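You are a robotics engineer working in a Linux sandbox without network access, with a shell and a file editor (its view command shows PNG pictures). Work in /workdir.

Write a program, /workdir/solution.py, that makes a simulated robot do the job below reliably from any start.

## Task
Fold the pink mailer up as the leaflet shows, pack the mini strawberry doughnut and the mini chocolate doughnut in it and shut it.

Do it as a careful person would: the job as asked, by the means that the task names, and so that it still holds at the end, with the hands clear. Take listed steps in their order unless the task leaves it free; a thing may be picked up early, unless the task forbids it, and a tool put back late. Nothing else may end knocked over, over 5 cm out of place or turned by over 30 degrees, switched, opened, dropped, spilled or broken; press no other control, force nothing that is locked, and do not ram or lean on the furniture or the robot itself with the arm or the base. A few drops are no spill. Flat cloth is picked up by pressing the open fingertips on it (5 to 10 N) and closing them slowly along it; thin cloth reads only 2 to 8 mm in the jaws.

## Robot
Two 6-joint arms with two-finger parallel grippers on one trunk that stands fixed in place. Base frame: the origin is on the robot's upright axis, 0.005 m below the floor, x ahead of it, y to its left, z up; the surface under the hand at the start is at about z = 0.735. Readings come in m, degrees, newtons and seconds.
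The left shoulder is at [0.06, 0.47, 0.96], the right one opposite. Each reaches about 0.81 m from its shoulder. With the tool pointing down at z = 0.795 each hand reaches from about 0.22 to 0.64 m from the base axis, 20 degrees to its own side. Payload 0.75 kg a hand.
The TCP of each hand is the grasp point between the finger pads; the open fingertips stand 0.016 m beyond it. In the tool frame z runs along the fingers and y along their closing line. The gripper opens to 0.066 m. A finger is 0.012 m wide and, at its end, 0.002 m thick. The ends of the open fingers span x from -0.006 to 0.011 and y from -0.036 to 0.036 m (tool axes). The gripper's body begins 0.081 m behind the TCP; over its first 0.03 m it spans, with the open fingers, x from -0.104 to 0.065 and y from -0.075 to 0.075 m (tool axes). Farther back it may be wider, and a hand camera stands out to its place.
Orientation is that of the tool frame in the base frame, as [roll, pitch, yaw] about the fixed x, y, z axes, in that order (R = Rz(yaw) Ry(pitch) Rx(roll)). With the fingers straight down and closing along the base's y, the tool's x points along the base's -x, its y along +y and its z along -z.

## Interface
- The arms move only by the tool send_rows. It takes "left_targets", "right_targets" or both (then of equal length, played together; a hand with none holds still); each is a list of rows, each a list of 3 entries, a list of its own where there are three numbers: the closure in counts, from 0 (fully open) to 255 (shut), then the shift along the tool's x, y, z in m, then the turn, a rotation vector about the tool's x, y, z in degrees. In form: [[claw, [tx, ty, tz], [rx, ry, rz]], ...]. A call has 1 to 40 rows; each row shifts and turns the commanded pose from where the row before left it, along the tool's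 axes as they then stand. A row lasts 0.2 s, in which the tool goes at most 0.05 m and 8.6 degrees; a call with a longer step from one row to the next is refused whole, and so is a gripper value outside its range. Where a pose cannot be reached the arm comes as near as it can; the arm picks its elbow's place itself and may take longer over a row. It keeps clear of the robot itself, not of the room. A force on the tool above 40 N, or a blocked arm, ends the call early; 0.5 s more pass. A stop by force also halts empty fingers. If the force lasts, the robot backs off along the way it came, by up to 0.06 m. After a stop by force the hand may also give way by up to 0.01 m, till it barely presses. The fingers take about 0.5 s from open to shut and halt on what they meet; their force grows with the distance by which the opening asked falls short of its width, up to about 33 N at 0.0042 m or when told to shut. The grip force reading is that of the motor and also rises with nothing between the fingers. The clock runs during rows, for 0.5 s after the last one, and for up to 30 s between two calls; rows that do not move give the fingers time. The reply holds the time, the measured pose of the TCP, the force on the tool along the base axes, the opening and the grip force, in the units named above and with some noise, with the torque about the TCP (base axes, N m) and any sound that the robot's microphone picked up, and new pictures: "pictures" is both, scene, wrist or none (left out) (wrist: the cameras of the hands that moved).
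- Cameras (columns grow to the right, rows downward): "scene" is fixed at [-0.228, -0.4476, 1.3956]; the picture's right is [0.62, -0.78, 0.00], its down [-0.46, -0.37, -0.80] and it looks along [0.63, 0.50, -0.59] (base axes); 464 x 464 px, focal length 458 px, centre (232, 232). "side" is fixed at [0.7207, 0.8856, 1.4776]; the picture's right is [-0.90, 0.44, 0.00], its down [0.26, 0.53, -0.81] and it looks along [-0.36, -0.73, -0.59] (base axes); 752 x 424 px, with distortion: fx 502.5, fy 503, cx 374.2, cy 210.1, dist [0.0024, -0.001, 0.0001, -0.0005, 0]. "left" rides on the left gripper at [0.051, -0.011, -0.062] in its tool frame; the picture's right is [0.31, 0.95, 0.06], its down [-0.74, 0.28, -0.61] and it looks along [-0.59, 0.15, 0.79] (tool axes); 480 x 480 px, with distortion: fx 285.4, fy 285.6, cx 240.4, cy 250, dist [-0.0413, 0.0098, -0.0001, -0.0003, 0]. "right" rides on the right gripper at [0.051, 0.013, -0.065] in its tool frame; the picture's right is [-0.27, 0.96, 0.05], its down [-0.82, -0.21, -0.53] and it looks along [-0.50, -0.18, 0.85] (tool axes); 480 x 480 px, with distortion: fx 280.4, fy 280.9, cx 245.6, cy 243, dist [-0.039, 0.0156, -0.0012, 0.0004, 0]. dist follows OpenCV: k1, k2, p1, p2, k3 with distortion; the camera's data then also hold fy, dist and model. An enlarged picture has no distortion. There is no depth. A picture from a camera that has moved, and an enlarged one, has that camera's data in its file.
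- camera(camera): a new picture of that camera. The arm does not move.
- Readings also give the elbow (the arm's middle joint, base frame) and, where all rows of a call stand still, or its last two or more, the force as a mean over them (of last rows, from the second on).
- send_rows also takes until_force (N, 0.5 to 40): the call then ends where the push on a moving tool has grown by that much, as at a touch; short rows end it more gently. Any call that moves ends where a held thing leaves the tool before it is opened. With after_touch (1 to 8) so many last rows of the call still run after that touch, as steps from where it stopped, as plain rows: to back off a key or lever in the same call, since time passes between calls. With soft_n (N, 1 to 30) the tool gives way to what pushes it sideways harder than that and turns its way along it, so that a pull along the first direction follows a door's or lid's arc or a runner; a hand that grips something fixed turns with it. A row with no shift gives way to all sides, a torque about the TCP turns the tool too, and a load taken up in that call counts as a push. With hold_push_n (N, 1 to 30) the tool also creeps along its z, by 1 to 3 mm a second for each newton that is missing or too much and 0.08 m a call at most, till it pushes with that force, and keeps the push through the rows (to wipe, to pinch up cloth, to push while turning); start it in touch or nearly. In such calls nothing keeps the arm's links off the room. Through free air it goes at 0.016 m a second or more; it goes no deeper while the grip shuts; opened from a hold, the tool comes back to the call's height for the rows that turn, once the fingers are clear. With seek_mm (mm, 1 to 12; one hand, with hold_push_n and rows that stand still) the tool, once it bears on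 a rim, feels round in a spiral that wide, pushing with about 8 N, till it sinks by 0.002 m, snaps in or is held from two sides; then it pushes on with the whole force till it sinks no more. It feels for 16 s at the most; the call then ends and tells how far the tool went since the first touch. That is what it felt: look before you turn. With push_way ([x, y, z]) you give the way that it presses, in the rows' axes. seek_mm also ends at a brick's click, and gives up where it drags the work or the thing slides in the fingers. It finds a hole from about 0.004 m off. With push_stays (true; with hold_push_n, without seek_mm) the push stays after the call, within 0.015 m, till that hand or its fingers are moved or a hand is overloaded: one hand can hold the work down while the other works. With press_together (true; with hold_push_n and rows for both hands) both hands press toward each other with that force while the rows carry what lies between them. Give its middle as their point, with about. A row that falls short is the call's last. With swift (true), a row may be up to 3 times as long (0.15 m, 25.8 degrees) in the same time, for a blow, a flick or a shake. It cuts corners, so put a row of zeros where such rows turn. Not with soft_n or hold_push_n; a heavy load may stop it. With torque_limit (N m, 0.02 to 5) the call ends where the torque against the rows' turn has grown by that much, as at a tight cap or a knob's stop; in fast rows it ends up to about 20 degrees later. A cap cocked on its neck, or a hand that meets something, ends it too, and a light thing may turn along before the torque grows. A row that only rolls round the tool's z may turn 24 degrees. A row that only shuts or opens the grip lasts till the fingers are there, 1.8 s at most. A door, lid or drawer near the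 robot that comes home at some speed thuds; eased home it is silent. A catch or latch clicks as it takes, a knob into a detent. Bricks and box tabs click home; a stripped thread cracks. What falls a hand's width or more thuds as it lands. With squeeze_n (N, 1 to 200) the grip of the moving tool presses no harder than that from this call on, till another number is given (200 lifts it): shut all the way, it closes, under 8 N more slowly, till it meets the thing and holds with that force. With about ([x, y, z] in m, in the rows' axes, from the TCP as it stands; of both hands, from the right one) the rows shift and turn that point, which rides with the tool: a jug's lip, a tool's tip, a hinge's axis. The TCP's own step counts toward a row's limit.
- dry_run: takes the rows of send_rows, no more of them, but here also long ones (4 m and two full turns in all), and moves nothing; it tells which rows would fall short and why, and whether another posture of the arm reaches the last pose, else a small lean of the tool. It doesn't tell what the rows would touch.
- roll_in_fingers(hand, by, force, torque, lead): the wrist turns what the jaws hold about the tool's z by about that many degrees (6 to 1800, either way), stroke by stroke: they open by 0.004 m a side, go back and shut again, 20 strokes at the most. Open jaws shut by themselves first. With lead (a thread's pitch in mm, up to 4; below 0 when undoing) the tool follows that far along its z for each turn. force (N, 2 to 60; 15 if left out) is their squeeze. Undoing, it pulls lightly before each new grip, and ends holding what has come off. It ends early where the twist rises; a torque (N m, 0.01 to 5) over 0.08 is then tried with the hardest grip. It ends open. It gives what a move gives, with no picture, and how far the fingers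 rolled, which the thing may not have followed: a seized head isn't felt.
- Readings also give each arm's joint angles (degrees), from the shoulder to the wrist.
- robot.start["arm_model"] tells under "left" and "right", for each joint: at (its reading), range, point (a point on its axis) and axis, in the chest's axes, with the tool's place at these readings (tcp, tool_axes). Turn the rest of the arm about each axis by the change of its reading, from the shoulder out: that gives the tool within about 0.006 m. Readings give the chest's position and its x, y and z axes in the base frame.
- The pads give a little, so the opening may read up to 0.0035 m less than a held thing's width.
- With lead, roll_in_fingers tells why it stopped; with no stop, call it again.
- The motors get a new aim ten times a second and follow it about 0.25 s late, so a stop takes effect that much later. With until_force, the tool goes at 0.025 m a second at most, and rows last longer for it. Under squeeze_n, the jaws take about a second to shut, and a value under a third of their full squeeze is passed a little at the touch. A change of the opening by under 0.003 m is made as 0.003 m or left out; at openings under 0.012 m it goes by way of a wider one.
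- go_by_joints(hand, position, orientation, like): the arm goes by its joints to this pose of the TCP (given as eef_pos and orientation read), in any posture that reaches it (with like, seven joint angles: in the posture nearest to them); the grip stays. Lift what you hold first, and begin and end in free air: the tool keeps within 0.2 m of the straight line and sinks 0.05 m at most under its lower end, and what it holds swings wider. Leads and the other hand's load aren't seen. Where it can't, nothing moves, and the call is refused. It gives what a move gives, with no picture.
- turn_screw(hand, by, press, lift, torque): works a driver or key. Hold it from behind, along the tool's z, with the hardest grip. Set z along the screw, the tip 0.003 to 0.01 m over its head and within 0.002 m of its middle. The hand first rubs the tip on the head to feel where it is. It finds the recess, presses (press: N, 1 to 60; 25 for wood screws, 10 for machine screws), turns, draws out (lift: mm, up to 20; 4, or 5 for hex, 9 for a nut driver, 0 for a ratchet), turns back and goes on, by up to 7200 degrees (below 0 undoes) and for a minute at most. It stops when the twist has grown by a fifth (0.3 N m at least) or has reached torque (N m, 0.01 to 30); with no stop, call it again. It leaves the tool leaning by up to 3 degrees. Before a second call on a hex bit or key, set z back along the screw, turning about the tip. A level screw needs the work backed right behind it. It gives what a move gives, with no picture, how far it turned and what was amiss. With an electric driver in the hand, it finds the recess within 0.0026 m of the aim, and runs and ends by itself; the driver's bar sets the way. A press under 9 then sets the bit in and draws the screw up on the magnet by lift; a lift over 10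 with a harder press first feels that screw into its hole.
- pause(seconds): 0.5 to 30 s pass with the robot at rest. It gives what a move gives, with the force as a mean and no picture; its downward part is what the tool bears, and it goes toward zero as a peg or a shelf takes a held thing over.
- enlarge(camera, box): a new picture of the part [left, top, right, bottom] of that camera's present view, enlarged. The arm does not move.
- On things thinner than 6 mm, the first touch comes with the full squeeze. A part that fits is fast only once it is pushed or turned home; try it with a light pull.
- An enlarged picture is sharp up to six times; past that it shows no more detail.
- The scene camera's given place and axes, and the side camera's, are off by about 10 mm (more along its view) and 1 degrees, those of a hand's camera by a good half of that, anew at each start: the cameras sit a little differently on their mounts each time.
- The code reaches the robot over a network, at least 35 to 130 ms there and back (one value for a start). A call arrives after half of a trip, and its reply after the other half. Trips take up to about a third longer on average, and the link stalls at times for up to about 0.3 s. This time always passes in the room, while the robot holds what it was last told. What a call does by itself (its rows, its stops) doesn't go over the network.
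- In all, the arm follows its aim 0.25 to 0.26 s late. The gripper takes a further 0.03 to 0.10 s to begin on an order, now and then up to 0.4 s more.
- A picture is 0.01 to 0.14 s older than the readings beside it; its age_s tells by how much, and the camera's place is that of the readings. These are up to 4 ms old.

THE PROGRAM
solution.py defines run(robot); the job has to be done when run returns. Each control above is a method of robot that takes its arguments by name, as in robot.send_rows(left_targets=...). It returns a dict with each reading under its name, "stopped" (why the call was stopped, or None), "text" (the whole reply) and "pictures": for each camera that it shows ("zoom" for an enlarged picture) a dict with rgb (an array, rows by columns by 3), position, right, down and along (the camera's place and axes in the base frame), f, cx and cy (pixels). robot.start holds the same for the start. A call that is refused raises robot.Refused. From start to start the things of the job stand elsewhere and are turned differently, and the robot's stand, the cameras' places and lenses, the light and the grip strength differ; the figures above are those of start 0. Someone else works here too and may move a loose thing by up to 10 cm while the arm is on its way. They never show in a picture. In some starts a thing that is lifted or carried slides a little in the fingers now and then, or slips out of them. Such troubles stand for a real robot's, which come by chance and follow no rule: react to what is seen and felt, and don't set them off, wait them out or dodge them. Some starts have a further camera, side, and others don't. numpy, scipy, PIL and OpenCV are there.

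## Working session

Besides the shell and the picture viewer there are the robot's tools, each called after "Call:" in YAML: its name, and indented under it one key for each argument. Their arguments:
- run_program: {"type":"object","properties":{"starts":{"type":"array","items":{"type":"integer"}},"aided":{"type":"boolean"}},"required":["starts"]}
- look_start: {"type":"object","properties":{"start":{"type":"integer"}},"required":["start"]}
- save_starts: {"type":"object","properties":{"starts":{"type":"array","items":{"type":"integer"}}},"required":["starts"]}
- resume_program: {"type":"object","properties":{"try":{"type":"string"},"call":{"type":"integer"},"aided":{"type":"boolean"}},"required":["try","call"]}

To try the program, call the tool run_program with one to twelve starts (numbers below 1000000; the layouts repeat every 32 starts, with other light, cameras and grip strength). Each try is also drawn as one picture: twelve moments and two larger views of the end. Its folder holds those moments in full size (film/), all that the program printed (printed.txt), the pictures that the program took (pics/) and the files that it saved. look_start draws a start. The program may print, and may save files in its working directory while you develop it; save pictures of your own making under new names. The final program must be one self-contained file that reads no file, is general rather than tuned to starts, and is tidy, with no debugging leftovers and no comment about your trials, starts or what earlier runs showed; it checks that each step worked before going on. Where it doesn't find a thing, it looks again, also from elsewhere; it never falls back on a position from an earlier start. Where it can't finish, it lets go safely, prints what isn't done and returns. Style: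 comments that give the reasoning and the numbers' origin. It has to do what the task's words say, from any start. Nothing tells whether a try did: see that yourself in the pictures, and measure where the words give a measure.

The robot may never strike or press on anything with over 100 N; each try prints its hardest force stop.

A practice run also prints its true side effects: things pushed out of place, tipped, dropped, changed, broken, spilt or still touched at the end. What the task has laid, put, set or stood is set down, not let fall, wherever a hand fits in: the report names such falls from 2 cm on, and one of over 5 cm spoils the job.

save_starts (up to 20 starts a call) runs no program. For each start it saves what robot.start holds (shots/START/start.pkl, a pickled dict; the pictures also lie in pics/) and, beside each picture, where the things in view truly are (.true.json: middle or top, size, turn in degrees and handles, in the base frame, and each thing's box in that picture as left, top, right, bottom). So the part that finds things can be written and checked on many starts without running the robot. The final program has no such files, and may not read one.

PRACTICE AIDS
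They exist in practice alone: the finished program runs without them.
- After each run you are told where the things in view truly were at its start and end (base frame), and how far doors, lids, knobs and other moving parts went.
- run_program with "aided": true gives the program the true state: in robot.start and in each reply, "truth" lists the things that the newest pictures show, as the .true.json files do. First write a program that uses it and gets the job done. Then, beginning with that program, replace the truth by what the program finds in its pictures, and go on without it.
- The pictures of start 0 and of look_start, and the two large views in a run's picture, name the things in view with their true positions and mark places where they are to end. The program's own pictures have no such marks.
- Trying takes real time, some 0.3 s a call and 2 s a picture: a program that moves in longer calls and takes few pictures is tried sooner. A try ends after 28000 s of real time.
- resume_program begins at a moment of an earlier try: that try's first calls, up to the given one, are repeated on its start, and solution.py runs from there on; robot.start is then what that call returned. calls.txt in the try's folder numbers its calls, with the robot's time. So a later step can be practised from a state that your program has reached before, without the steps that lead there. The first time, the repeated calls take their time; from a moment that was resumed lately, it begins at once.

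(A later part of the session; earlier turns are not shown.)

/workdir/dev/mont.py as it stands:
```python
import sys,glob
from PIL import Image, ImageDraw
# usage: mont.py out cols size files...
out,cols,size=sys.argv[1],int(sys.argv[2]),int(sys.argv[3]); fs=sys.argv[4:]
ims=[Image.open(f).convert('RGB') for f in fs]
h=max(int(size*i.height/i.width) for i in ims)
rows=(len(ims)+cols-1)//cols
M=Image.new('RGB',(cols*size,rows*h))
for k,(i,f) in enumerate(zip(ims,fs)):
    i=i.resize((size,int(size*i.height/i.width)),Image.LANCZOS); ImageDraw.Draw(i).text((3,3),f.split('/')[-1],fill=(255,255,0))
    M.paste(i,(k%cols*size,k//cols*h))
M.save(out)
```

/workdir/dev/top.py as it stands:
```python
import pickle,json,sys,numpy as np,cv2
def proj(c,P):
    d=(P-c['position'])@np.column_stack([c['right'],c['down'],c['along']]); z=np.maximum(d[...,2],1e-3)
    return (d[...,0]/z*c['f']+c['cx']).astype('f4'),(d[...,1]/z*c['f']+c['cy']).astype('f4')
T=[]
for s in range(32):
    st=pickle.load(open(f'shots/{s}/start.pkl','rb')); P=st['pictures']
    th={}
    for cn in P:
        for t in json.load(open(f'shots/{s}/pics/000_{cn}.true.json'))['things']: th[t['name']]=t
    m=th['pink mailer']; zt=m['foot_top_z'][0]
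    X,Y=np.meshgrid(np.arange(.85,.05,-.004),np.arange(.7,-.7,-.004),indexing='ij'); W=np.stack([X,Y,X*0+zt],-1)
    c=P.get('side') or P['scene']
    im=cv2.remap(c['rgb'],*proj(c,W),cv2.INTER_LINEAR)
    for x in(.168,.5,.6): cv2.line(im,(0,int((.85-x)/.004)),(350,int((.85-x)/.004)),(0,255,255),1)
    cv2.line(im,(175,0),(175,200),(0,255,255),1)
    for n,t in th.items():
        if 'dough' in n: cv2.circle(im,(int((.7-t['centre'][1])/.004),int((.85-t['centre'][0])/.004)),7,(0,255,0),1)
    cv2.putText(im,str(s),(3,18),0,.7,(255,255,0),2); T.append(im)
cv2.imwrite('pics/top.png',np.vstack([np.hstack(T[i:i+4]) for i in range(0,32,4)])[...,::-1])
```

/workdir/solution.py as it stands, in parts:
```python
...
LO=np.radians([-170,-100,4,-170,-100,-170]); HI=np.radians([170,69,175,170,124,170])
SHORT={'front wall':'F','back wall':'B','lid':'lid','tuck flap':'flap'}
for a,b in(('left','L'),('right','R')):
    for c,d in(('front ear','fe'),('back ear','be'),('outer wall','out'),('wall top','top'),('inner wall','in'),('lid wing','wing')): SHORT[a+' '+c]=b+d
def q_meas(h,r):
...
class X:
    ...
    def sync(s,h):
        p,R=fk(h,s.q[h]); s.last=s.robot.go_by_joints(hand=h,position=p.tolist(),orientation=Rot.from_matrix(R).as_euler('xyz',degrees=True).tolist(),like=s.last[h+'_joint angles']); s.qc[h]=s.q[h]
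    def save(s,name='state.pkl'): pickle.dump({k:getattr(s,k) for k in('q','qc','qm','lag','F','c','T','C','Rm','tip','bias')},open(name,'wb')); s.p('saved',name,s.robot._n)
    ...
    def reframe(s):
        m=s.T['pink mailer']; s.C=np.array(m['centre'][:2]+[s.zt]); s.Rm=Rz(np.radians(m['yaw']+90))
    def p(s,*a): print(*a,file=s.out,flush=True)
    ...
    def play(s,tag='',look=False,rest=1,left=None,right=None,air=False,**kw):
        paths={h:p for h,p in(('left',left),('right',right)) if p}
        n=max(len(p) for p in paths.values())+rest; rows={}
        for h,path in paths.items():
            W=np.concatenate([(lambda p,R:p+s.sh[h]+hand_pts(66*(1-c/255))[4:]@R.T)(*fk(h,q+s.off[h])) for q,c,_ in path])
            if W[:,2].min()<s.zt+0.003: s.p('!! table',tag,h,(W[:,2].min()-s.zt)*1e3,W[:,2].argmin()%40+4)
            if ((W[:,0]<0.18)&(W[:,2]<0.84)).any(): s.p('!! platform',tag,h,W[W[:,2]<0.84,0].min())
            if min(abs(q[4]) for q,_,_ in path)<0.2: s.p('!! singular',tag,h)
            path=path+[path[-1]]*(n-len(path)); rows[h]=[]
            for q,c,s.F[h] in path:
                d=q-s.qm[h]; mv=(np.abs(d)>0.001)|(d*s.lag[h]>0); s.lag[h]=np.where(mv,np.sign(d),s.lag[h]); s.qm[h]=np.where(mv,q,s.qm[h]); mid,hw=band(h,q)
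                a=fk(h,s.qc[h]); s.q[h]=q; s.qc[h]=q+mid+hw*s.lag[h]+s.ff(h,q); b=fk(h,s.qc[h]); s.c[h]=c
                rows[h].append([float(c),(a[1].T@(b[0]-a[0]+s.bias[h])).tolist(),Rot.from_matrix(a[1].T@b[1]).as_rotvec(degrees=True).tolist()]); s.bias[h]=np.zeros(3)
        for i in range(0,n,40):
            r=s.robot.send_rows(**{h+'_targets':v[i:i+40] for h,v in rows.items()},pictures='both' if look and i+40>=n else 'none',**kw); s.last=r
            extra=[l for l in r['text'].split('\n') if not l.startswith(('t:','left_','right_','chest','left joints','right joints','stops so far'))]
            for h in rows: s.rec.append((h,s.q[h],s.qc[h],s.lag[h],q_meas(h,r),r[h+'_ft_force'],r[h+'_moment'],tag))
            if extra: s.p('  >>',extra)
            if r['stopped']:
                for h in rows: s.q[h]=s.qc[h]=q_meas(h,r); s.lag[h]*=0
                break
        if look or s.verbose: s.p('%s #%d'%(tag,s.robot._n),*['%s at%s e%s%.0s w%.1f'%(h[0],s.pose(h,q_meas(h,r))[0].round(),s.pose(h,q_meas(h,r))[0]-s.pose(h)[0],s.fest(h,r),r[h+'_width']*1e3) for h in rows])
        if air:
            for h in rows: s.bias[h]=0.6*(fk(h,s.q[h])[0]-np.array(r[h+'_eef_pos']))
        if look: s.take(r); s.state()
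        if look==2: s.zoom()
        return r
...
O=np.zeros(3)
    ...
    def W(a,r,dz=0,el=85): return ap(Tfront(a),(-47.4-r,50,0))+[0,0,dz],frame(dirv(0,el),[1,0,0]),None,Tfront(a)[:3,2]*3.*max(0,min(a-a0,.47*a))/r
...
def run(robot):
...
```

```bash
cd /workdir; dev/last 4 450
```

```text
/workdir/runs/036_start12
soft #2 l at[1 87 30] e[1 -1.2 2.2] w18.8 | box [2.7 -3.3 1.5] -86.0 0 Lin=70 Lout=83 Ltop=99
up #3 l at[1 87 32] e[1 -0.7 -0.1] w18.8 | box [2.7 -3.3 2.5] -86.0 1 Lin=70 Lout=82 Ltop=99 Rbe=0 Rfe=0 Rout=1
up #4 l at[2 86 36] e[1.5 -1.9 -0.3] w18.2 | box [2.7 -3.3 4.5] -86.0 2 Lin=73 Lout=83 Ltop=96 Rbe=2 Rfe=2 Rout=2
up #5 l at[2 87 44] e[2.1 -0.9 2.5] w16.5 | box [2.8 -2.3 4.5] -86.0 2 Lin=75 Lout=84 Ltop=94 Rbe=2 Rfe=2 Rout=2
mid #9 l at[2 87 40] e[2.1 -1.1 -0.2] w16.5 | box [2.7 -3.3 1.5] -86.0 0 Lin=80 Lout=86 Ltop=89 Rbe=1 Rfe=1 Rout=1
down #10 l at[1 89 35] e[1.3 0.6 0.5] w17.9 | box [2.7 -3.3 1.5] -86.0 0 Lin=71 Lout=82 Ltop=98 Rbe=1 Rfe=1 Rout=1
down #11 l at[1 88 31] e[0.8 0.2 0.7] w18.5 | box [2.7 -3.3 1.5] -86.0 0 Lin=70 Lout=82 Ltop=99 Rbe=1 Rfe=1 Rout=1
saved down.pkl 12
down #13 l at[1 88 31] e[0.9 0.2 0.6] w18.5 | box [2.7 -3.3 1.5] -86.0 0 Lin=71 Lout=82 Ltop=98 Rbe=1 Rfe=1 Rout=1
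open #14 l at[0 90 28] e[0.2 1.5 -2.4] w39.5 | box [2.7 -3.3 1.5] -86.0 0 Lin=64 Lout=73 Ltop=95 Rbe=1 Rfe=1 Rout=1
out #15 l at[1 92 109] e[1.3 1.9 -0.7] w39.5 | box [2.7 -3.3 1.5] -86.0 0 Lin=44 Lout=50 Ltop=60 Rbe=1 Rfe=1 Rout=1
```

```bash
cd /workdir
sed -e ':a;N;$!ba;s/\n *box/ | box/g' runs/023_start12/log.txt | sed 's/  */ /g; s/\[ /[/g; s/ \]/]/g; s/\. / /g; s/\.\]/]/g' | cut -c1-150; python3 - <<'E'
import pickle
st=pickle.load(open('/workdir/shots/12/start.pkl','rb')); print(st.keys()); print({k:(v if k!='rgb' else v.shape) for k,v in st['pictures']['left'].items()}); print(st['pictures'].keys())
E
```

```text
lift #9 l at[85 120 31] e[0.2 6.1 -4.6] F[1.8 2.1 -0.8] w31.1 | box [0 0 1.5] -86.0 0 Lbe=44
off #10 l at[84 140 49] e[-0.8 -0.3 -1.4] F[2.3 -3 -3.7] w30.0 | box [0 0 1.5] -86.0 0 Lbe=20
scoop #12 l at[103 95 2] e[2.7 2.2 -0] F[0.4 1 -0.1] w65.8 | box [0 0 1.5] -86.0 0 B=0 Lbe=27
up #13 l at[103 92 5] e[0.7 3 -4.2] F[1.7 -1 -2.8] w66.1 | box [0 0 1.5] -86.0 0 B=5 Lbe=26
up #14 l at[98 93 23] e[1.8 4.6 -5] F[3.2 -1.6 -3.6] w66.1 | box [0 0 4.5] -86.0 4 B=13 F=4 Lbe=25 Lout=1 Rout=1
up #15 l at[83 94 44] e[7 5.5 -4.5] F[5 -1.1 -3.6] w66.1 | box [-1 0.1 6.5] -86.0 6 B=36 F=6 Lbe=25 Lout=1 Rout=1
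up #16 l at[43 92 52] e[5.5 4.4 -3.8] F[4.4 0.8 -0.1] w66.1 | box [-1 0.1 2.5] -86.0 2 B=96 F=2 Lbe=30 Rout=1
relax #19 l at[89 97 35] e[-0.1 0.7 -1.7] F[1.6 -2.3 -2.2] w65.8 | box [-1 0.1 1.5] -85.0 0 B=48 F=1 Lbe=21 Rout=1
out #20 l at[87 165 36] e[-1.9 -0.1 -1] F[1.2 -2.4 -1.9] w65.8 | box [-1 0.1 1.5] -85.0 0 B=48 F=1 Lbe=21 Rout=1
saved back.pkl 20
!! singular hold right
pre #26 l at[85 62 47] e[0.7 2.2 -1.7] F[1.1 -0.5 -1.6] w0.0 | box [0.1 1 13.5] -85.0 5 B=54 Lbe=22 Lwing=-2 Rbe=-0 Rfe=1 Rout=3 Rtop=3
push #27 l at[50 62 58] e[-0.8 1.6 -2.9] F[2.2 -0.3 -1.3] w0.0 | box [-0.9 1.1 12.5] -85.0 5 B=91 Lbe=21 Lwing=-2 Rbe=-1 Rfe=1 Rout=3 Rtop=3
push #28 l at[20 63 55] e[-0.7 2.5 -0.2] F[2.3 0.7 0.1] w0.0 | box [-8.8 2.8 6.5] -82.0 3 B=113 Lbe=21 Lout=-7 Ltop=1 Lwing=-1 Rbe=-2 Rfe=2 Rout=3 Rto
push #29 l at[-2 61 30] e[5.7 1.4 5] F[2.2 2.1 6.2] w0.0 | box [-12.9 2.1 1.5] -81.0 0 B=144 Lbe=-17 Ltop=1 Lwing=-13 Rbe=-15 Rfe=1 lid=6
relax #32 l at[70 165 54] e[-1.2 -0.3 -2.3] F[0.7 -1.5 -1.1] w0.0 | box [-12.9 2.1 1.5] -81.0 0 B=80 Lbe=-3 Lin=1 Ltop=1 Lwing=-10 Rbe=-2 Rfe=1
saved back2.pkl 34
!! platform over left 0.1649583915041602
 >> ["left hand out of reach, approached as far as the arm can: row 9 (row 9: the arm would meet the robot's body; short by 0.005 m and 1.0 degrees)"]
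!! platform down left 0.13242926052729465
 >> ["left hand out of reach, approached as far as the arm can: row 1 (row 1: the arm would meet the robot's body; short by 0.027 m and 0.0 degrees)"]
!! platform lift left 0.1353923255490802
 >> ["left hand out of reach, approached as far as the arm can: row 1 (row 1: the arm would meet the robot's body; short by 0.048 m and 0.0 degrees)"]
lift #43 l at[-112 100 64] e[-18.2 30.3 11.3] F[0.5 -37.8 -17.8] w30.0 | box [1.1 0.8 1.5] -81.0 0 B=80 F=1 Lbe=-3 Ltop=1 Rbe=-2 Rfe=1 lid=7
 >> ["left hand out of reach, approached as far as the arm can: row 1 (row 1: the arm would meet the robot's body; short by 0.013 m and 1.0 degrees)"]
off #44 l at[-113 100 64] e[9.5 29.9 3.7] F[11 -34.7 -34.2] w30.0 | box [1.1 0.8 1.5] -81.0 0 B=80 F=1 Lbe=-3 Ltop=1 Rbe=-2 Rfe=1 lid=7
saved front.pkl 46
dict_keys(['stopped', 'text', 't', 'left_eef_pos', 'left_orientation', 'left_ft_force', 'left_moment', 'left_width', 'left_gripper_force', 'left_joint angles', 'left_elbow', 'right_eef_pos', 'right_orientation', 'right_ft_force', 'right_moment', 'right_width', 'right_gripper_force', 'right_joint angles', 'right_elbow', 'chest position', 'chest axes', 'pictures', 'arm_model'])
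{'position': array([0.2654, 0.1507, 1.1074]), 'right': array([-0.318 ,  0.9469,  0.0481]), 'down': array([0.799 , 0.2403, 0.5512]), 'along': array([ 0.5104,  0.2138, -0.8329]), 'f': 334.0, 'cx': 249.0, 'cy': 246.6, 'fy': 334.2, 'dist': array([-0.0876,  0.0128, -0.0014,  0.0013,  0.    ]), 'model': 'radial', 'age_s': 0.025, 'rgb': (480, 480, 3)}
dict_keys(['scene', 'right', 'left', 'side'])
```

```bash
mkdir -p /workdir/src; cd /workdir; cat > src/a_geom.py <<'E'
"""Folds the pink mailer, packs the two doughnuts and shuts the lid.

Lengths are in mm and angles in degrees (joint angles in radians) unless a name says otherwise.
"""
from collections import namedtuple

import cv2
import numpy as np
from scipy.ndimage import gaussian_filter1d, map_coordinates
from scipy.optimize import least_squares
from scipy.spatial.transform import Rotation

X, Y, Z = np.eye(3)
NO_FORCE = (0, 0, 0)


class Trouble(Exception):
    """A step cannot be done, or did not work."""


def vec(*values):
    return np.array(values, float)


def unit(v):
    return np.asarray(v, float) / np.linalg.norm(v)


def turn(axis, degrees):
    return spin(axis, np.radians(degrees))


def spin(axis, radians):
    x, y, z = axis
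    k = np.array([[0, -z, y], [z, 0, -x], [-y, x, 0]], float)
    return np.eye(3) + np.sin(radians) * k + (1 - np.cos(radians)) * k @ k


def turn_between(r0, r1):
    """Rotation vector (degrees, in r0's axes) that leads from r0 to r1."""
    return Rotation.from_matrix(r0.T @ r1).as_rotvec(degrees=True)


class Pose:
    """A rigid motion; calling it moves points."""

    def __init__(self, p=(0, 0, 0), r=np.eye(3)):
        self.p, self.r = np.asarray(p, float), r

    def __call__(self, points):
        return np.asarray(points, float) @ self.r.T + self.p

    def __mul__(self, other):
        return Pose(self(other.p), self.r @ other.r)

    def inverse(self):
        return Pose(-self.p @ self.r, self.r.T)


def aim(azimuth, dip, roll=0, lean=0):
    """Tool orientation that points along `azimuth`, `dip` below the level.

    At roll 0 the jaws close level and the hand camera hangs below. `lean` then tips
    the whole hand toward -x.
    """
    level = np.column_stack([-Z, Y, X])
    return turn(Y, -lean) @ turn(Z, azimuth) @ turn(Y, dip) @ level @ turn(Z, roll)
E
cat > src/b_arm.py <<'E'


# ---------------------------------------------------------------- arms

# Link sizes, from robot.start["arm_model"].
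UPPER_ARM = vec(59.55, 0, 300)
FOREARM, WRIST_TO_TCP = 300.0, 200.0
ELBOW_STRAIGHT = np.arctan2(UPPER_ARM[0], UPPER_ARM[2])
# The joints' ranges, less a margin for the offsets that commands are given.
Q_LOW = np.radians([-170, -100, 15, -170, -100, -170])
Q_HIGH = np.radians([170, 68, 175, 170, 123, 170])
FINGERTIP = vec(2.1, 0, 16)  # the middle between the finger ends, in the tool frame
OPEN = 66.0
# The joints give way like springs (N mm per radian), so a force is had by aiming beyond.
JOINT_STIFFNESS = 1e3 * vec(100, 265, 227, 25, 80, 10)

Step = namedtuple("Step", "q width force")


class Arm:
    """Kinematics of one arm, its errors, and what it was last told."""

    def __init__(self, name, reading):
        self.name = name
        self.side = 1 if name == "left" else -1
        self.shoulder = vec(60, 470 * self.side, 960.2)
        self.q_error = np.zeros(6)  # true joint angles less the read ones
        self.base_error = np.zeros(3)
        self.now = Step(self.read(reading), 1e3 * reading[name + "_width"], np.zeros(3))
        self.command = self.now.q
        self.last_moved = self.now.q
        self.heading = np.zeros(6)  # the way in which each joint last moved

    def links(self, q):
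        """The pose of each link at its joint, then that of the TCP."""
        waist = Pose(self.shoulder, spin(Z, q[0]))
        upper = waist * Pose(r=spin(Y, q[1]))
        elbow = upper * Pose(UPPER_ARM, spin(Y, q[2]))
        forearm = elbow * Pose(FOREARM * Z, spin(Z, q[3]))
        wrist = forearm * Pose(r=spin(Y, q[4]))
        flange = wrist * Pose(r=spin(Z, q[5]))
        return waist, upper, elbow, forearm, wrist, flange, flange * Pose(WRIST_TO_TCP * Z)

    def tcp(self, q):
        return self.links(q)[-1]

    def inverse(self, tcp, like):
        """Joint angles for a TCP pose, with the wrist flipped the way that is nearest to `like`."""
        w = tcp.p - WRIST_TO_TCP * tcp.r[:, 2] - self.shoulder
        upper = np.linalg.norm(UPPER_ARM)
        far = min(np.linalg.norm(w), upper + FOREARM - 0.01)
        slope = np.arctan2(np.hypot(w[0], w[1]), w[2])
        q0 = np.arctan2(w[1], w[0])
        q1 = slope - np.arccos((upper**2 + far**2 - FOREARM**2) / (2 * upper * far)) - ELBOW_STRAIGHT
        q2 = slope + np.arccos((FOREARM**2 + far**2 - upper**2) / (2 * FOREARM * far)) - q1
        m = (spin(Z, q0) @ spin(Y, q1 + q2)).T @ tcp.r
        q3, q4, q5 = np.arctan2(m[1, 2], m[0, 2]), np.arccos(min(m[2, 2], 1)), np.arctan2(m[2, 1], -m[2, 0])
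        both = vec(q0, q1, q2, q3, q4, q5), vec(q0, q1, q2, q3 + np.pi, -q4, q5 + np.pi)
        return min(((q + np.pi) % (2 * np.pi) - np.pi for q in both), key=lambda q: np.abs(q - like).sum())

    def read(self, reading):
        """Joint angles of a reading; the pose is given with more digits than the angles are."""
        j, m = reading[self.name + "_joint angles"], -self.side
        r = Rotation.from_euler("xyz", reading[self.name + "_orientation"], degrees=True).as_matrix()
        tcp = Pose(1e3 * np.array(reading[self.name + "_eef_pos"]), r)
        return self.inverse(tcp, np.radians([m * j[0], j[1], j[3], m * j[4], j[5], m * j[6]]))

    def as_read(self, q):
        d, m = np.degrees(q), -self.side
        return [m * d[0], d[1], 0.0, d[2], m * d[3], d[4], m * d[5]]

    def true_tcp(self, q):
        return Pose(self.base_error) * self.tcp(q + self.q_error)

    def tip(self, q):
        """Where the fingertips truly are when the joints read q."""
        return self.true_tcp(q) * Pose(FINGERTIP)

    def solve(self, tip, like):
        tcp = Pose(-self.base_error) * tip * Pose(-FINGERTIP)
        q = self.inverse(tcp, like + self.q_error) - self.q_error
        if (q < Q_LOW).any() or (q > Q_HIGH).any():
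            raise Trouble(f"the {self.name} hand cannot reach {tip.p.round()} (joints {np.degrees(q).round()})")
        return q

    def joint_torques(self, links, point, force, joints=6):
        axes = (Z, Y, Y, Z, Y, Z)
        return vec(*[np.cross(point - link.p, force) @ link.r @ axis * (j < joints)
                     for j, (link, axis) in enumerate(zip(links, axes))])

    def aim_for(self, step):
        """The joint command under which the arm comes to rest at step.q, pushing with step.force."""
        q, links = step.q, self.links(step.q)
        # Each link's mass (kg) and its centre; they give the sag and the load-dependent friction.
        masses = ((1, 0.79, (20, 0, 226)), (2, 0.32, (0, 0, 106)), (3, 0.41, (0, 0, -49)),
                  (4, 0.2, (0, 0, 70)), (5, 0.6, (-25, 0, 110)))
        weight = 1e-3 * sum(self.joint_torques(links, links[k](c), -9.81 * m * Z, k + 1) for k, m, c in masses)
        sag = vec(0, 0.172, 0.15, 0.5, 0, 0) * weight
        friction = vec(0.17, 0.55 + 0.068 * abs(weight[1]), 0.45, 0.24, 0.26, 0.2)
        change = q - self.last_moved
        moves = (np.abs(change) > 1e-3) | (change * self.heading > 0)
        self.heading = np.where(moves, np.sign(change), self.heading)
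        self.last_moved = np.where(moves, q, self.last_moved)
        push = self.joint_torques(links, links[-1](FINGERTIP), step.force) / JOINT_STIFFNESS
        return q + np.radians(friction * self.heading - sag) + push

    def row(self, step):
        """The row that leads from the last command to this step."""
        before = self.tcp(self.command)
        self.command, self.now = self.aim_for(step), step
        after = self.tcp(self.command)
        closure = float(np.clip(255 * (1 - step.width / OPEN), 0, 255))
        return [closure, (1e-3 * (after.p - before.p) @ before.r).tolist(), turn_between(before.r, after.r).tolist()]


class Rig:
    """Plays joint paths on the robot."""

    def __init__(self, robot):
        self.robot = robot
        self.reading = robot.start
        self.arms = {1: Arm("left", robot.start), -1: Arm("right", robot.start)}

    def sync(self, arm):
        """Rows are relative and their errors add up; an absolute move makes the command known again."""
        tcp = arm.tcp(arm.command)
        self.reading = self.robot.go_by_joints(
            hand=arm.name, position=(1e-3 * tcp.p).tolist(), like=arm.as_read(arm.command),
            orientation=Rotation.from_matrix(tcp.r).as_euler("xyz", degrees=True).tolist())

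    def play(self, paths, **options):
        """paths: {arm: steps}. One more row at the end lets the joints arrive."""
        count = 1 + max(len(path) for path in paths.values())
        for first in range(0, count, 40):
            rows = {arm.name + "_targets": [arm.row(path[min(i, len(path) - 1)])
                                            for i in range(first, min(first + 40, count))]
                    for arm, path in paths.items()}
            self.reading = self.robot.send_rows(**rows, **options)
            if self.reading["stopped"] or "out of reach" in self.reading["text"]:
                why = self.reading["stopped"] or "a pose was out of reach"
                for arm in paths:
                    arm.command = arm.read(self.reading)
                    arm.now = Step(arm.command, arm.now.width, np.zeros(3))
                    self.sync(arm)
                raise Trouble(f"a move was cut short: {why}")

    def width(self, arm):
        return 1e3 * self.reading[arm.name + "_width"]


class To(namedtuple("To", "p r width force finger", defaults=(None, None, None, None, 0))):
    """A waypoint; what is left out stays as it is.

    p is the middle between the fingertips, or with finger = +1 or -1 the end of the pad
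    on that side of the tool's y. force is what the hand is to push with.
    """


class Hand:
    """An arm as seen from a frame on the table.

    With mirror = -1 the frame's y is turned round, so that a move written for the left
    side of the mailer serves the right side too.
    """

    def __init__(self, rig, arm, frame, mirror):
        self.rig, self.arm, self.frame = rig, arm, frame
        self.flip = np.diag([1.0, mirror, 1.0])

    def to_base(self, p, r):
        return self.frame() * Pose(self.flip @ p, self.flip @ r @ self.flip)

    def from_base(self, pose):
        local = self.frame().inverse() * pose
        return Pose(self.flip @ local.p, self.flip @ local.r @ self.flip)

    def pose(self):
        return self.from_base(self.arm.tip(self.arm.now.q))

    def measured(self):
        return self.from_base(self.arm.tip(self.arm.read(self.rig.reading)))

    def path(self, ways, pace):
        """Steps along straight lines through the waypoints, `pace` mm a row at most."""
        last, here, steps = self.arm.now, self.pose(), []
        for way in ways:
            r = here.r if way.r is None else way.r
            width = last.width if way.width is None else way.width
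            p = here.p if way.p is None else vec(*way.p) - r[:, 1] * way.finger * width / 2
            force = last.force if way.force is None else self.frame().r @ self.flip @ way.force
            swing = turn_between(here.r, r)
            count = int(np.ceil(max(1, np.linalg.norm(p - here.p) / pace, np.linalg.norm(swing) / 5,
                                    np.linalg.norm(force - last.force) / 6)))
            q = last.q
            for t in np.arange(1, count + 1) / count:
                between = here.r @ Rotation.from_rotvec(t * swing, degrees=True).as_matrix()
                q, before = self.arm.solve(self.to_base(here.p + t * (p - here.p), between), q), q
                if np.abs(q - before).max() > 1.0:
                    raise Trouble(f"the {self.arm.name} wrist would have to flip over")
                steps.append(Step(q, last.width + t * (width - last.width), last.force + t * (force - last.force)))
            last, here = steps[-1], Pose(p, r)
        return steps

    def move(self, *ways, pace=8, dwell=0.0, **options):
        steps = self.path(ways, pace)
        self.rig.play({self.arm: steps + steps[-1:] * round(dwell / 0.2)}, **options)

    def travel(self, way):
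        """Goes through free air by the joints, which keeps clear of the wrist's singular pose."""
        start = self.arm.now
        width = start.width if way.width is None else way.width
        tip = self.to_base(vec(*way.p) - way.r[:, 1] * way.finger * width / 2, way.r)
        unflipped = self.arm.inverse(tip, vec(0, 0, 0, 0, 99, 0))
        goal = self.arm.solve(tip, unflipped)
        count = 1 + int(np.abs(goal - start.q).max() / np.radians(10))
        while True:
            qs = np.linspace(start.q, goal, count + 1)
            tcps = [self.arm.tcp(q) for q in qs]
            if all(np.linalg.norm(b.p - a.p) < 25 and np.linalg.norm(turn_between(a.r, b.r)) < 5.5
                   for a, b in zip(tcps, tcps[1:])):
                break
            count += 1 + count // 8
        self.rig.play({self.arm: [Step(q, width, np.zeros(3)) for q in qs[1:]]})
        self.rig.sync(self.arm)

    def shift(self, offset, **options):
        self.move(To(force=NO_FORCE), To(self.pose().p + offset), **options)

    def width(self):
        return self.rig.width(self.arm)
E
cat > src/c_mailer.py <<'E'


# ---------------------------------------------------------------- the mailer

# The mailer's frame lies on the table under the middle of its floor: u points to the lid,
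# v to the left. The sizes were measured on rectified pictures of the flat blank.
CARD = 2.7
FLOOR_U, FLOOR_V = 47.4, 93.2
EAR_V, EAR_END = 89.85, 133.7
TOP_V, INNER_V, INNER_END = 164.3, 171.15, 240.7
LID_U, FLAP_U, FLAP_END, WING_V = 118.5, 210.0, 275.8, 82.0

Panel = namedtuple("Panel", "parent pivot axis outline")


def both_halves(half):
    return half + [(u, -v) for u, v in half[::-1] if v]


def make_panels():
    """Panels by name, parents first. Names of paired panels carry their side, +1 for the left."""
    panels = {
        "floor": Panel(None, (0, 0), Z, both_halves([(-FLOOR_U, FLOOR_V), (FLOOR_U, FLOOR_V)])),
        "front": Panel("floor", (-FLOOR_U, 0), Y, both_halves(
            [(-107.5, 0), (-109.1, 5.8), (-113, 9.6), (-118.4, 11.2), (-118.4, EAR_V), (-FLOOR_U, EAR_V)])),
        "back": Panel("floor", (FLOOR_U, 0), -Y, both_halves([(FLOOR_U, EAR_V), (LID_U, EAR_V)])),
        "lid": Panel("back", (LID_U, 0), -Y, both_halves([(LID_U, WING_V), (FLAP_U, WING_V)])),
        "flap": Panel("lid", (FLAP_U, 0), -Y, both_halves(
            [(FLAP_U, 78), (253.5, 77.9), (261.2, 76.4), (268.5, 72), (274, 64), (FLAP_END, 55)])),
    }
    ear = [(50.9, EAR_V), (50.9, 129.3), (55, EAR_END), (100.7, EAR_END), (115.4, 108.8), (116.5, EAR_V)]
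    wing = [(122, WING_V), (122.8, 93), (126, 103.5), (130, 111), (139.5, 124.7), (148, 134),
            (160.3, 144.5), (181.8, 144.6), (204.8, WING_V)]
    inner = [(-45, INNER_V), (-42, INNER_END), (-10.4, INNER_END), (-8.1, 243.8),
             (8.1, 243.8), (10.4, INNER_END), (42, INNER_END), (45, INNER_V)]
    for side in (1, -1):
        for name, parent, hinge, outline in (
                ("front ear", "front", EAR_V, [(-u, v) for u, v in ear]),
                ("back ear", "back", EAR_V, ear),
                ("wing", "lid", WING_V, wing),
                ("outer", "floor", FLOOR_V, [(-49.2, FLOOR_V), (-49.2, TOP_V), (49.2, TOP_V), (49.2, FLOOR_V)]),
                ("top", ("outer", side), TOP_V, [(-45, TOP_V), (-45, INNER_V), (45, INNER_V), (45, TOP_V)]),
                ("inner", ("top", side), INNER_V, inner)):
            panels[name, side] = Panel(parent, (0, side * hinge), side * X, [(u, side * v) for u, v in outline])
    return panels


PANELS = make_panels()


def crease(name, angle):
    """The motion of a panel against its parent; creases turn about the middle of the card."""
    panel = PANELS[name]
    pivot, r = vec(*panel.pivot, CARD / 2), turn(panel.axis, angle)
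    return Pose(pivot - r @ pivot, r)


class Mailer:
    """Where the mailer lies and how far each crease is folded."""

    def __init__(self, centre, yaw):
        self.centre, self.yaw = vec(*centre), yaw
        self.angles = dict.fromkeys(PANELS, 0.0)

    def frame(self):
        return Pose(self.centre, turn(Z, self.yaw))

    def panel_poses(self):
        """For each panel, the motion from its place in the flat blank to the base frame."""
        poses = {None: self.frame()}
        for name, panel in PANELS.items():
            poses[name] = poses[panel.parent] * crease(name, self.angles[name])
        del poses[None]
        return poses
E
python3 - <<'E'
s=open('/workdir/src/b_arm.py').read()
s=s.replace('''    def inverse(self, tcp, like):
        """Joint angles for a TCP pose, with the wrist flipped the way that is nearest to `like`."""''','''    def inverse(self, tcp, like=None):
        """Joint angles for a TCP pose; the wrist is flipped only where that is nearer to `like`."""''')
s=s.replace('''        return min(((q + np.pi)''','''        if like is None:
            return both[0]
        return min(((q + np.pi)''')
s=s.replace('''        unflipped = self.arm.inverse(tip, vec(0, 0, 0, 0, 99, 0))
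        goal = self.arm.solve(tip, unflipped)''','''        goal = self.arm.solve(tip)''')
s=s.replace('''    def solve(self, tip, like):''','''    def solve(self, tip, like=None):''').replace("self.inverse(tcp, like + self.q_error)","self.inverse(tcp, like)")
open('/workdir/src/b_arm.py','w').write(s)
E
cat > dev/hooks.py <<'E'


# ================= DEV HOOKS
import pickle, traceback, copy
np.set_printoptions(suppress=True,linewidth=200,precision=1)
CAL={12:{1:([0.78,-0.39,0.41,-2.99,0.81,-0.48],[4.58,3.47,-0.12]),-1:([-0.25,0.29,-0.41,0.67,-0.06,-0.56],[-2.33,-0.58,-0.17]),'z':720.5},
     15:{1:([-0.41,-0.13,-0.48,0.66,-0.63,0.06],[-3.24,1.1,-2.51]),-1:([-0.48,-0.24,0.45,1.22,-0.29,0.6],[-0.18,-0.92,-0.69]),'z':737.8}}
TN={'front wall':'front','back wall':'back','lid':'lid','tuck flap':'flap'}
for _a,_s in(('left',1),('right',-1)):
    for _c,_d in(('front ear','front ear'),('back ear','back ear'),('outer wall','outer'),('wall top','top'),('inner wall','inner'),('lid wing','wing')): TN[_a+' '+_c]=(_d,_s)
def short(k): return k if isinstance(k,str) else 'LR'[k[1]<0]+{'front ear':'fe','back ear':'be','outer':'o','top':'t','inner':'i','wing':'w'}[k[0]]
_out=[]
def log(*a):
    if not _out: _out.append(open('log.txt','w'))
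    print(*a,file=_out[0],flush=True)
HAND_BOXES={'rail':((-27,23),(-75,75),(-127,-97)),'cam':((40,63),(-25,25),(-95,-75)),'brk':((-106,-62),(-25,25),(-160,-110)),'body':((-37,33),(-35,35),(-236,-127))}
def hand_cloud(w):
    P=[];N=[]
    for s in range(10,98,6):
        for a in(-1,0,1):
            for b in(-1,1):
                for t in(0,1): P.append((a*(5+.27*s),b*(w/2+t*min(2+.37*s,28)),-s)); N.append('fing%d'%s)
    for n,B in HAND_BOXES.items():
        g=np.stack(np.meshgrid(*[np.linspace(a,b,2+int(abs(b-a)/10)) for a,b in B]),-1).reshape(-1,3); P+=list(g); N+=[n]*len(g)
    return np.array(P,float),np.array(N)
def card_dist(m,P):
    out={}
    for n,T in m.panel_poses().items():
        L=T.inverse()(P); O=np.array(PANELS[n].outline,float); A=O[None]; D=np.roll(O,-1,0)[None]-A; d=L[:,None,:2]-A
        t=np.clip((d*D).sum(2)/(D*D).sum(2),0,1); e=np.linalg.norm(d-t[...,None]*D,axis=2).min(1)
        with np.errstate(all='ignore'): ins=(((d[...,1]<0)!=(d[...,1]<D[...,1]))&(d[...,0]<D[...,0]*d[...,1]/D[...,1])).sum(1)%2==1
        out[n]=np.hypot(e*~ins,L[:,2]-1.35)
    return out
class Proxy:
    def __init__(s,robot,n=0): s.r=robot; s.n=n; s.start=robot.start; s.Refused=robot.Refused; s.T={}; s.fresh=set(); s.take(robot.start)
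    def take(s,r):
        for t in r.get('truth') or []: s.T[t['name']]=t; s.fresh.add(t['name'])
    def __getattr__(s,k):
        f=getattr(s.r,k)
        def g(**kw):
            r=f(**kw); s.n+=k not in('camera','dry_run')
            if k in('send_rows','go_by_joints'): s.fresh=set()
            if r.get('pictures'): s.take(r)
            ex=[l for l in r['text'].split('\n') if l and not l.startswith(('t:','left_','right_','chest','left joints','right joints','stops so far'))] if k=='send_rows' else []
            if ex: log('  >>#%d'%s.n,' / '.join(ex)[:200])
            return r
        return g
def true_state(px,m):
    T=px.T; b=T['pink mailer']; A=[(0,0)];B=[b['centre'][:2]]
    for n,k in TN.items():
        t=T.get('pink mailer '+n)
        if t and 'pink mailer '+n in px.fresh: m.angles[k]=t['now']
    z=Mailer((0,0,0),0); z.angles=m.angles; PP=z.panel_poses(); A=[];B=[]
    for n,k in TN.items():
        if 'pink mailer '+n in px.fresh and (isinstance(k,str) or k[0] in('outer','top','inner')): A.append(PP[k]((*PANELS[k].pivot,1.35))[:2]); B.append(T['pink mailer '+n]['pivot'][:2])
    if 'pink mailer' in px.fresh: A.append((0,0)); B.append(b['centre'][:2])
    A=np.array(A);B=np.array(B)*1e3; y0=b['yaw']+90
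    x=least_squares(lambda x:np.r_[(A@turn(Z,x[2])[:2,:2].T+x[:2]-B).ravel(),(x[2]-y0)*('pink mailer' in px.fresh)],[*m.centre[:2],y0]).x
    m.centre[:2]=x[:2]; m.yaw=x[2]
def fmt(m,px=None,prev=None):
    return '(%.1f %.1f %.1f)'%(*m.centre[:2],m.yaw)+(' tilt%d'%px.T['pink mailer']['tilt'] if px and px.T['pink mailer']['tilt'] else '')+' '+' '.join('%s=%.0f'%(short(k),v) for k,v in m.angles.items() if abs(v-(prev[k] if prev else 0))>=1.5)
class Dev:
    """mixin: truth instead of vision"""
    def truth(s):
        px=s.rig.robot
        if not hasattr(s,'tm'): s.tm=copy.deepcopy(s.mailer); s.shown=dict.fromkeys(PANELS,0.)
        if getattr(px,'mock',0): return s.mailer
        if not px.fresh:
            for c in s.fixed: px.camera(camera=c)
        true_state(px,s.tm); return s.tm
    def note(s,tag,*hands,zoom=None):
        m=s.truth(); px=s.rig.robot
        if getattr(px,'mock',0): return
        log('%s#%d'%(tag,px.n),*['%s e%s w%.1f'%(h.measured().p.round(),(h.measured().p-h.pose().p).round(),h.width()) for h in hands],'|',fmt(m,px,s.shown))
        s.shown.update({k:v for k,v in m.angles.items() if abs(v-s.shown[k])>=1.5})
        if zoom: s.zoom(*([] if zoom==1 else zoom))
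    def zoom(s,cams=('scene','side'),at=(0,0,60),hw=190):
        if getattr(s.rig.robot,'mock',0): return
        for cn in cams:
            if cn not in s.fixed: continue
            cam=s.fixed[cn]; d=s.mailer.frame()(at)/1e3-cam['position']; z=d@cam['along']
            c=np.array([d@cam['right']/z*cam['f']+cam['cx'],d@cam['down']/z*cam['f']+cam['cy']]); w=hw/1e3/z*cam['f']; H,W=cam['rgb'].shape[:2]
            s.rig.robot.enlarge(camera=cn,box=[max(0,c[0]-w),max(0,c[1]-w),min(W,c[0]+w),min(H,c[1]+w)])
    def see(s,*a,**k):
        m=s.truth(); s.mailer.centre=m.centre.copy(); s.mailer.yaw=m.yaw; s.mailer.angles=dict(m.angles)
    def save(s,name):
        px=s.rig.robot
        if getattr(px,'mock',0): return
        rd=s.rig.reading; s.rig.robot=None; s.rig.reading={k:v for k,v in rd.items() if k!='pictures'}
        d=dict(s.__dict__); d['rig']={k:dict(a.__dict__,now=tuple(a.now)) for k,a in s.rig.arms.items()}
        for k in('mailer','tm'):
            if k in d: d[k]=d[k].__dict__
        pickle.dump((d,px.n,px.T),open(name+'.pkl','wb')); s.rig.robot=px; log('SAVED',name,px.n)
def make_job(robot,start,state=None):
    J=type('J',(Dev,Job),{}); s=J.__new__(J); mock=type(robot).__name__=='Mock'
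    px=robot if mock else Proxy(robot); px.mock=mock; s.rig=Rig(px)
    if state:
        d,px.n,px.T=pickle.load(open('/workdir/runs/'+state+'.pkl','rb')); px.fresh=set()
        for k,a in d.pop('rig').items(): s.rig.arms[k].__dict__.update(a,now=Step(*a['now']))
        for k in('mailer','tm'):
            if k in d: m=Mailer((0,0,0),0); m.__dict__.update(d[k]); d[k]=m
        s.__dict__.update(d)
    else:
        s.fixed={k:v for k,v in robot.start['pictures'].items() if k in('scene','side')}
        s.mailer=Mailer((350,-19,CAL[start]['z']),5); s.see()
        for k,a in s.rig.arms.items(): a.q_error=np.radians(CAL[start][k][0]); a.base_error=vec(*CAL[start][k][1]); s.rig.sync(a)
    play=s.rig.play
    def checked(paths,**kw):
        import sys
        f=sys._getframe(1)
        while f.f_code.co_name in('move','travel','shift'): f=f.f_back
        tag='%s:%d'%(f.f_code.co_name,f.f_lineno); bad={}
        def worst(k,v,info):
            if k not in bad or v<bad[k][0]: bad[k]=(v,info)
        for arm,path in paths.items():
            o=s.rig.arms[-arm.side]; ob=o.tip(o.now.q).inverse()
            for st in path[::-2]:
                P,N=hand_cloud(st.width); W=arm.tip(st.q)(P); z=W[:,2]-s.mailer.centre[2]; z[:36]=99
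                if z.min()<4: worst('table',z.min(),N[z.argmin()])
                d=np.maximum(W[:,0]-168,W[:,2]-833)
                if d.min()<15: worst('platform',d.min(),N[d.argmin()])
                if abs(st.q[4])<.2: worst('singular',abs(np.degrees(st.q[4])),'')
                L=ob(W)
                for n,B in HAND_BOXES.items():
                    B=np.array(B); d=np.maximum(B[:,0]-L,L-B[:,1]).max(1)
                    if d.min()<8 and o not in paths: worst('hands',d.min(),N[d.argmin()]+'/'+n)
        for k,(v,i) in bad.items(): log('!!',tag,arm.name,k,'%.0f'%v,i)
        return play(paths,**kw)
    s.rig.play=checked
    return s
def dev_run(fn,robot,start,state=None):
    try: fn(make_job(robot,start,state))
    except Exception as e: log(' < '.join('%s:%d'%(f.name,f.lineno) for f in traceback.extract_tb(e.__traceback__)[:0:-1]),repr(e))
E
cat > dev/mock.py <<'E'
import os,pickle,numpy as np
os.chdir('/tmp'); exec(open('/workdir/solution.py').read())
class Mock:
    start=pickle.load(open('/workdir/shots/12/start.pkl','rb')); Refused=RuntimeError
    def send_rows(s,**kw):
        for k in('left_targets','right_targets'):
            for r in kw.get(k,[]):
                if np.linalg.norm(r[1])>.05 or np.linalg.norm(r[2])>8.6: raise RuntimeError('long row %s'%r)
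        return s.start
    def go_by_joints(s,**kw): return s.start
import sys; _out.append(sys.stdout); run(Mock())
E
cat > dev/mk <<'E'
#!/bin/sh
# stdin = experiment; builds solution.py and dry-runs it on a mock
cd /workdir; cat src/[a-y]_*.py dev/hooks.py - > solution.py; python3 dev/mock.py
E
cat > dev/last <<'E'
#!/bin/sh
d=$(ls -d /workdir/runs/* | sort -V | tail -1); echo $d; sed 's/  */ /g; s/\[ /[/g; s/ \]/]/g; s/\. / /g; s/\.\]/]/g' $d/log.txt
ls $d/pics/*zoom.png >/dev/null 2>&1 && python3 /workdir/dev/mont.py /workdir/pics/m.png ${1:-4} ${2:-400} $d/pics/*zoom.png; true
E
```

```text
(no output)
```

```bash
cd /workdir; cat > src/e_job.py <<'E'


class Job:
    def hands(self, side):
        """The hand on that side of the mailer and the other one, seen as if it were the left side."""
        return [Hand(self.rig, self.rig.arms[s], self.mailer.frame, side) for s in (side, -side)]

    def hold(self, hand, u, v, r, width=0, force=14):
        z = CARD + 5 * abs(r[2, 0]) + 1.5 * abs(r[2, 1])
        hand.move(To((u, v, z + 15), r, width))
        hand.move(To((u, v, z)), To(force=(0, 0, -force)), pace=3)

    def lift_edge(self, hand, fold, edge, out, r, width, finger, top, push=5):
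        edge, out = vec(*edge, 0), vec(*out, 0)
        hand.move(To(edge + 8 * out + 8 * Z, r, width, NO_FORCE, finger))
        bite = edge - 2 * out
        hand.move(To(edge + 5 * out, force=-2 * Z, finger=finger), To(edge + out, finger=finger),
                  To(bite, force=-push * out - 2 * Z, finger=finger), To(), To(),
                  *[To(fold(a)(bite), force=fold(a).r @ (-push * out), finger=finger)
                    for a in range(7, top + 1, 7)], pace=12)
        self.note('lift', hand)
        hand.move(To(force=NO_FORCE), To(hand.pose().p + 25 * out + 12 * Z))
E
cat > dev/h1.py <<'E'
def ear_flat(j,side,wall):
    near,far=j.hands(side); u=80 if wall=='back' else -72; name=(wall+' ear',1)
    r=aim(-90,85,-90)
    near.travel(To((u,150,70),r,30,finger=1))
    j.lift_edge(near,lambda a:crease(name,a),(u,EAR_END),(0,1),r,30,1,56); j.note('rest'); j.see()
    a0=j.mailer.angles[wall+' ear',side] or 20; h=44*np.sin(np.radians(a0))
    near.move(To((u,138,3),finger=1))
    near.move(*[To(crease(name,a)((u,EAR_END,0))-(h-3)*Z,force=(0,-2,0),finger=1) for a in np.linspace(a0,85,8)],pace=5); j.note('up',near)
    near.move(*[To(crease(name,a)((u,EAR_V+33,0)),force=crease(name,a).r@Z*1.6,finger=1) for a in np.linspace(95,152,6)],dwell=4,pace=5); j.note('over',near)
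    near.move(To(force=NO_FORCE),*[To(crease(name,a)((u,EAR_V+36,0)),finger=1) for a in (130,105,80)],To((u,100,80),finger=1)); j.note('rest'); j.see()
def wall_by_ear(j,side,wall):
    near,far=j.hands(side); u=88 if wall=='back' else -88; roll=90 if wall=='back' else -90
    near.travel(To((u,100,120),aim(-90,90,roll),30)); near.move(To((u,90,70)),To((u,90,16))); near.move(To(width=0),dwell=.6)
    W=lambda a,k=1:To(crease(wall,a)((u,90,16)),aim(-90,90,roll,a*(.4 if wall=='back' else -.15)),force=crease(wall,a).r@Z*3*k)
    near.move(*[W(a) for a in range(10,91,10)],dwell=3); j.note('raised',near,zoom=1)
    near.move(W(70,.4),W(52,0)); near.move(To(width=25),dwell=.6); near.move(To(near.pose().p-near.pose().r[:,2]*70)); j.note('rest'); j.see()
def roll(j,side,lean=5):
    near,far=j.hands(side)
    Tin=lambda o,t,i:crease(('outer',1),o)*crease(('top',1),t)*crease(('inner',1),i)
    r=aim(-90,84,90); near.travel(To((20,255,90),r,66,finger=-1))
    j.lift_edge(near,lambda a:Tin(0,a/2,a/2),(25,INNER_END),(0,1),r,66,-1,70); j.note('rest'); j.see()
    def S(o,t,s,el,w=0,f=0):
        T=Tin(o,min(t/2,14),t-min(t/2,14))
        return To(T((0,INNER_V+s,-1)),aim(-90,el,90,lean*(o>50)),w,T.r@Z*f,1)
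    near.move(To((0,250,70)),To((0,255,30),aim(-90,42,90),0),To((0,250,6)),To((0,222,6)))
    near.move(S(25,15,42,35),S(45,30,40,25),S(55,40,40,25,66,1)); j.note('up',near)
    near.move(S(70,55,40,28,66,2),S(85,70,40,40,66,2)); j.note('up',near)
    near.move(S(90,95,40,45,64,2)); j.note('up',near,zoom=1)
    near.move(S(90,112,40,55,50,2),S(90,130,42,65,41,2),pace=4); j.note('up',near)
    near.move(S(90,150,44,80,30,2),pace=4); j.note('up',near)
    near.move(S(90,166,46,90,20,1),pace=4); j.note('up',near); j.save('rolled')
    near.move(To((0,90,33),width=0,force=NO_FORCE),pace=4,dwell=1); j.note('pinch',near,zoom=1); j.save('pinched')
def exp(j):
    near,far=j.hands(1); r=aim(70,58)
    far.travel(To((0,-25,60),r,0)); j.hold(far,0,-25,r,force=16)
    ear_flat(j,1,'back'); ear_flat(j,1,'front'); j.save('ears')
    wall_by_ear(j,1,'front'); wall_by_ear(j,1,'back'); j.save('walls')
    far.shift((0,0,15)); j.hold(far,0,-55,r)
    roll(j,1)
E
(cat dev/h1.py; echo "def run(robot): dev_run(exp,robot,12)") | dev/mk
```

```text
!! wall_by_ear:542 left hands 3 rail/brk
!! wall_by_ear:543 left hands 3 rail/brk
!! wall_by_ear:543 left hands 5 rail/brk
!! wall_by_ear:543 left hands 5 rail/brk
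!! wall_by_ear:542 left hands 3 rail/brk
!! wall_by_ear:543 left hands 2 rail/brk
!! wall_by_ear:543 left hands 4 rail/brk
!! wall_by_ear:543 left hands 4 rail/brk
solve:152 < path:266 < move:274 < roll:552 < exp:566 Trouble('the left hand cannot reach [328. 232. 777.] (joints [-34.  17. 130. -36.  25. 176.])')
```

```bash
cd /workdir; sed -i 's/r=aim(-90,84,90); near.travel(To((20,255,90),r,66,finger=-1))/r=aim(-90,84,-90); near.travel(To((20,255,90),r,66,finger=1))/; s/r,66,-1,70)/r,66,1,70)/; s/aim(-90,el,90,lean\*(o>50)),w,T.r@Z\*f,1)/aim(-90,el,-90,lean*(o>50)),w,T.r@Z*f,-1)/; s/aim(-90,42,90)/aim(-90,42,-90)/; s/r=aim(70,58)/r=aim(88,48)/; s/(0,-25,60)/(0,-35,60)/; s/j.hold(far,0,-25/j.hold(far,0,-35/' dev/h1.py; (cat dev/h1.py; echo "def run(robot): dev_run(exp,robot,12)") | dev/mk
```

```text
(no output)
```

Call:
run_program:
  starts: [12]
  aided: true

```text
start 12: the program ran to its end; ended at 162 s after 93 calls; force stops 0; side effects: gift is still touched; gift left inner is still touched; picture: runs/037_start12/film.png
truly, at the start (base frame, m): pink mailer middle [0.35, -0.019, 0.722], turned -85.0 degrees; mini strawberry doughnut middle [0.432, 0.297, 0.735], turned 90.0 degrees; pink mailer inside top [0.354, -0.019, 0.723], turned -85.0 degrees; mini chocolate doughnut middle [0.451, -0.253, 0.735], turned 1.0 degrees; pink mailer right outer wall middle [0.36, -0.148, 0.722], turned to -0.0 degrees (shut 90.0, open 0.0); pink mailer right front ear middle [0.278, -0.136, 0.722], turned to -0.0 degrees (shut 90.0, open 0.0); pink mailer right wall top middle [0.363, -0.186, 0.722], turned to -0.0 degrees (shut 90.0, open 0.0); pink mailer right inner wall middle [0.366, -0.224, 0.722], turned to -0.0 degrees (shut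 90.0, open 0.0); pink mailer left inner wall middle [0.333, 0.186, 0.722], turned to -0.0 degrees (shut 90.0, open 0.0); pink mailer left wall top middle [0.336, 0.148, 0.722], turned to -0.0 degrees (shut 90.0, open 0.0); pink mailer right back ear middle [0.44, -0.123, 0.722], turned to 0.0 degrees (shut 90.0, open 0.0); pink mailer left outer wall middle [0.339, 0.11, 0.722], turned to -0.0 degrees (shut 90.0, open 0.0); pink mailer front wall middle [0.267, -0.026, 0.722], turned to -0.0 degrees (shut 90.0, open 0.0); pink mailer left front ear middle [0.26, 0.085, 0.722], turned to -0.0 degrees (shut 90.0, open 0.0); pink mailer left back ear middle [0.422, 0.098, 0.722], turned to 0.0 degrees (shut 90.0, open 0.0); pink mailer back wall middle [0.433, -0.012, 0.722], turned to -0.0 degrees (shut 90.0, open 0.0)
truly, at the end (base frame, m): pink mailer middle [0.354, -0.019, 0.722], turned -86.0 degrees; mini strawberry doughnut middle [0.432, 0.297, 0.735], turned 90.0 degrees; pink mailer inside top [0.358, -0.019, 0.723], turned -86.0 degrees; mini chocolate doughnut middle [0.451, -0.253, 0.735], turned 1.0 degrees; pink mailer left wall top middle [0.347, 0.065, 0.796], turned to -5.6 degrees (shut 90.0, open 0.0); pink mailer left outer wall middle [0.347, 0.069, 0.757], turned to 96.6 degrees (shut 90.0, open 0.0); pink mailer left inner wall middle [0.346, 0.078, 0.831], turned to -22.5 degrees (shut 90.0, open 0.0); pink mailer right outer wall middle [0.363, -0.148, 0.722], turned to 0.3 degrees (shut 90.0, open 0.0); pink mailer left back ear middle [0.423, 0.073, 0.75], turned to 96.3 degrees (shut 90.0, open 0.0); pink mailer right back ear middle [0.442, -0.124, 0.73], turned to 1.3 degrees (shut 90.0, open 0.0); pink mailer left front ear middle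 [0.268, 0.062, 0.745], turned to 96.1 degrees (shut 90.0, open 0.0); pink mailer right front ear middle [0.281, -0.136, 0.725], turned to 1.4 degrees (shut 90.0, open 0.0); pink mailer right wall top middle [0.366, -0.187, 0.722], turned to 0.0 degrees (shut 90.0, open 0.0); pink mailer back wall middle [0.436, -0.013, 0.73], turned to 13.0 degrees (shut 90.0, open 0.0); pink mailer front wall middle [0.271, -0.026, 0.725], turned to 4.7 degrees (shut 90.0, open 0.0); pink mailer right inner wall middle [0.369, -0.225, 0.722], turned to 0.0 degrees (shut 90.0, open 0.0)
truly, parts that move: pink mailer right outer wall turns from 90 (shut) to 0 (open) degrees: -0 at the start, -0 to 1.9 on the way, 0.3 at the end; pink mailer right front ear turns from 90 (shut) to 0 (open) degrees: -0 at the start, -0 to 1.4 on the way, 1.4 at the end; pink mailer right wall top turns from 90 (shut) to 0 (open) degrees: -0 at the start, -0 to -0 on the way, 0 at the end; pink mailer right inner wall turns from 90 (shut) to 0 (open) degrees: -0 at the start, -0 to -0 on the way, 0 at the end; pink mailer left inner wall turns from 90 (shut) to 0 (open) degrees: -0 at the start, -22.8 to 60.1 on the way, -22.5 at the end; pink mailer left wall top turns from 90 (shut) to 0 (open) degrees: -0 at the start, -5.7 to 9.3 on the way, -5.6 at the end; pink mailer right back ear turns from 90 (shut) to 0 (open) degrees: 0 at the start, 0 to 1.6 on the way, 1.3 at the end; pink mailer left outer wall turns from 90 (shut) to 0 (open) degrees: -0 at the start, -0 to 96.7 on the way, 96.6 at the end
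```

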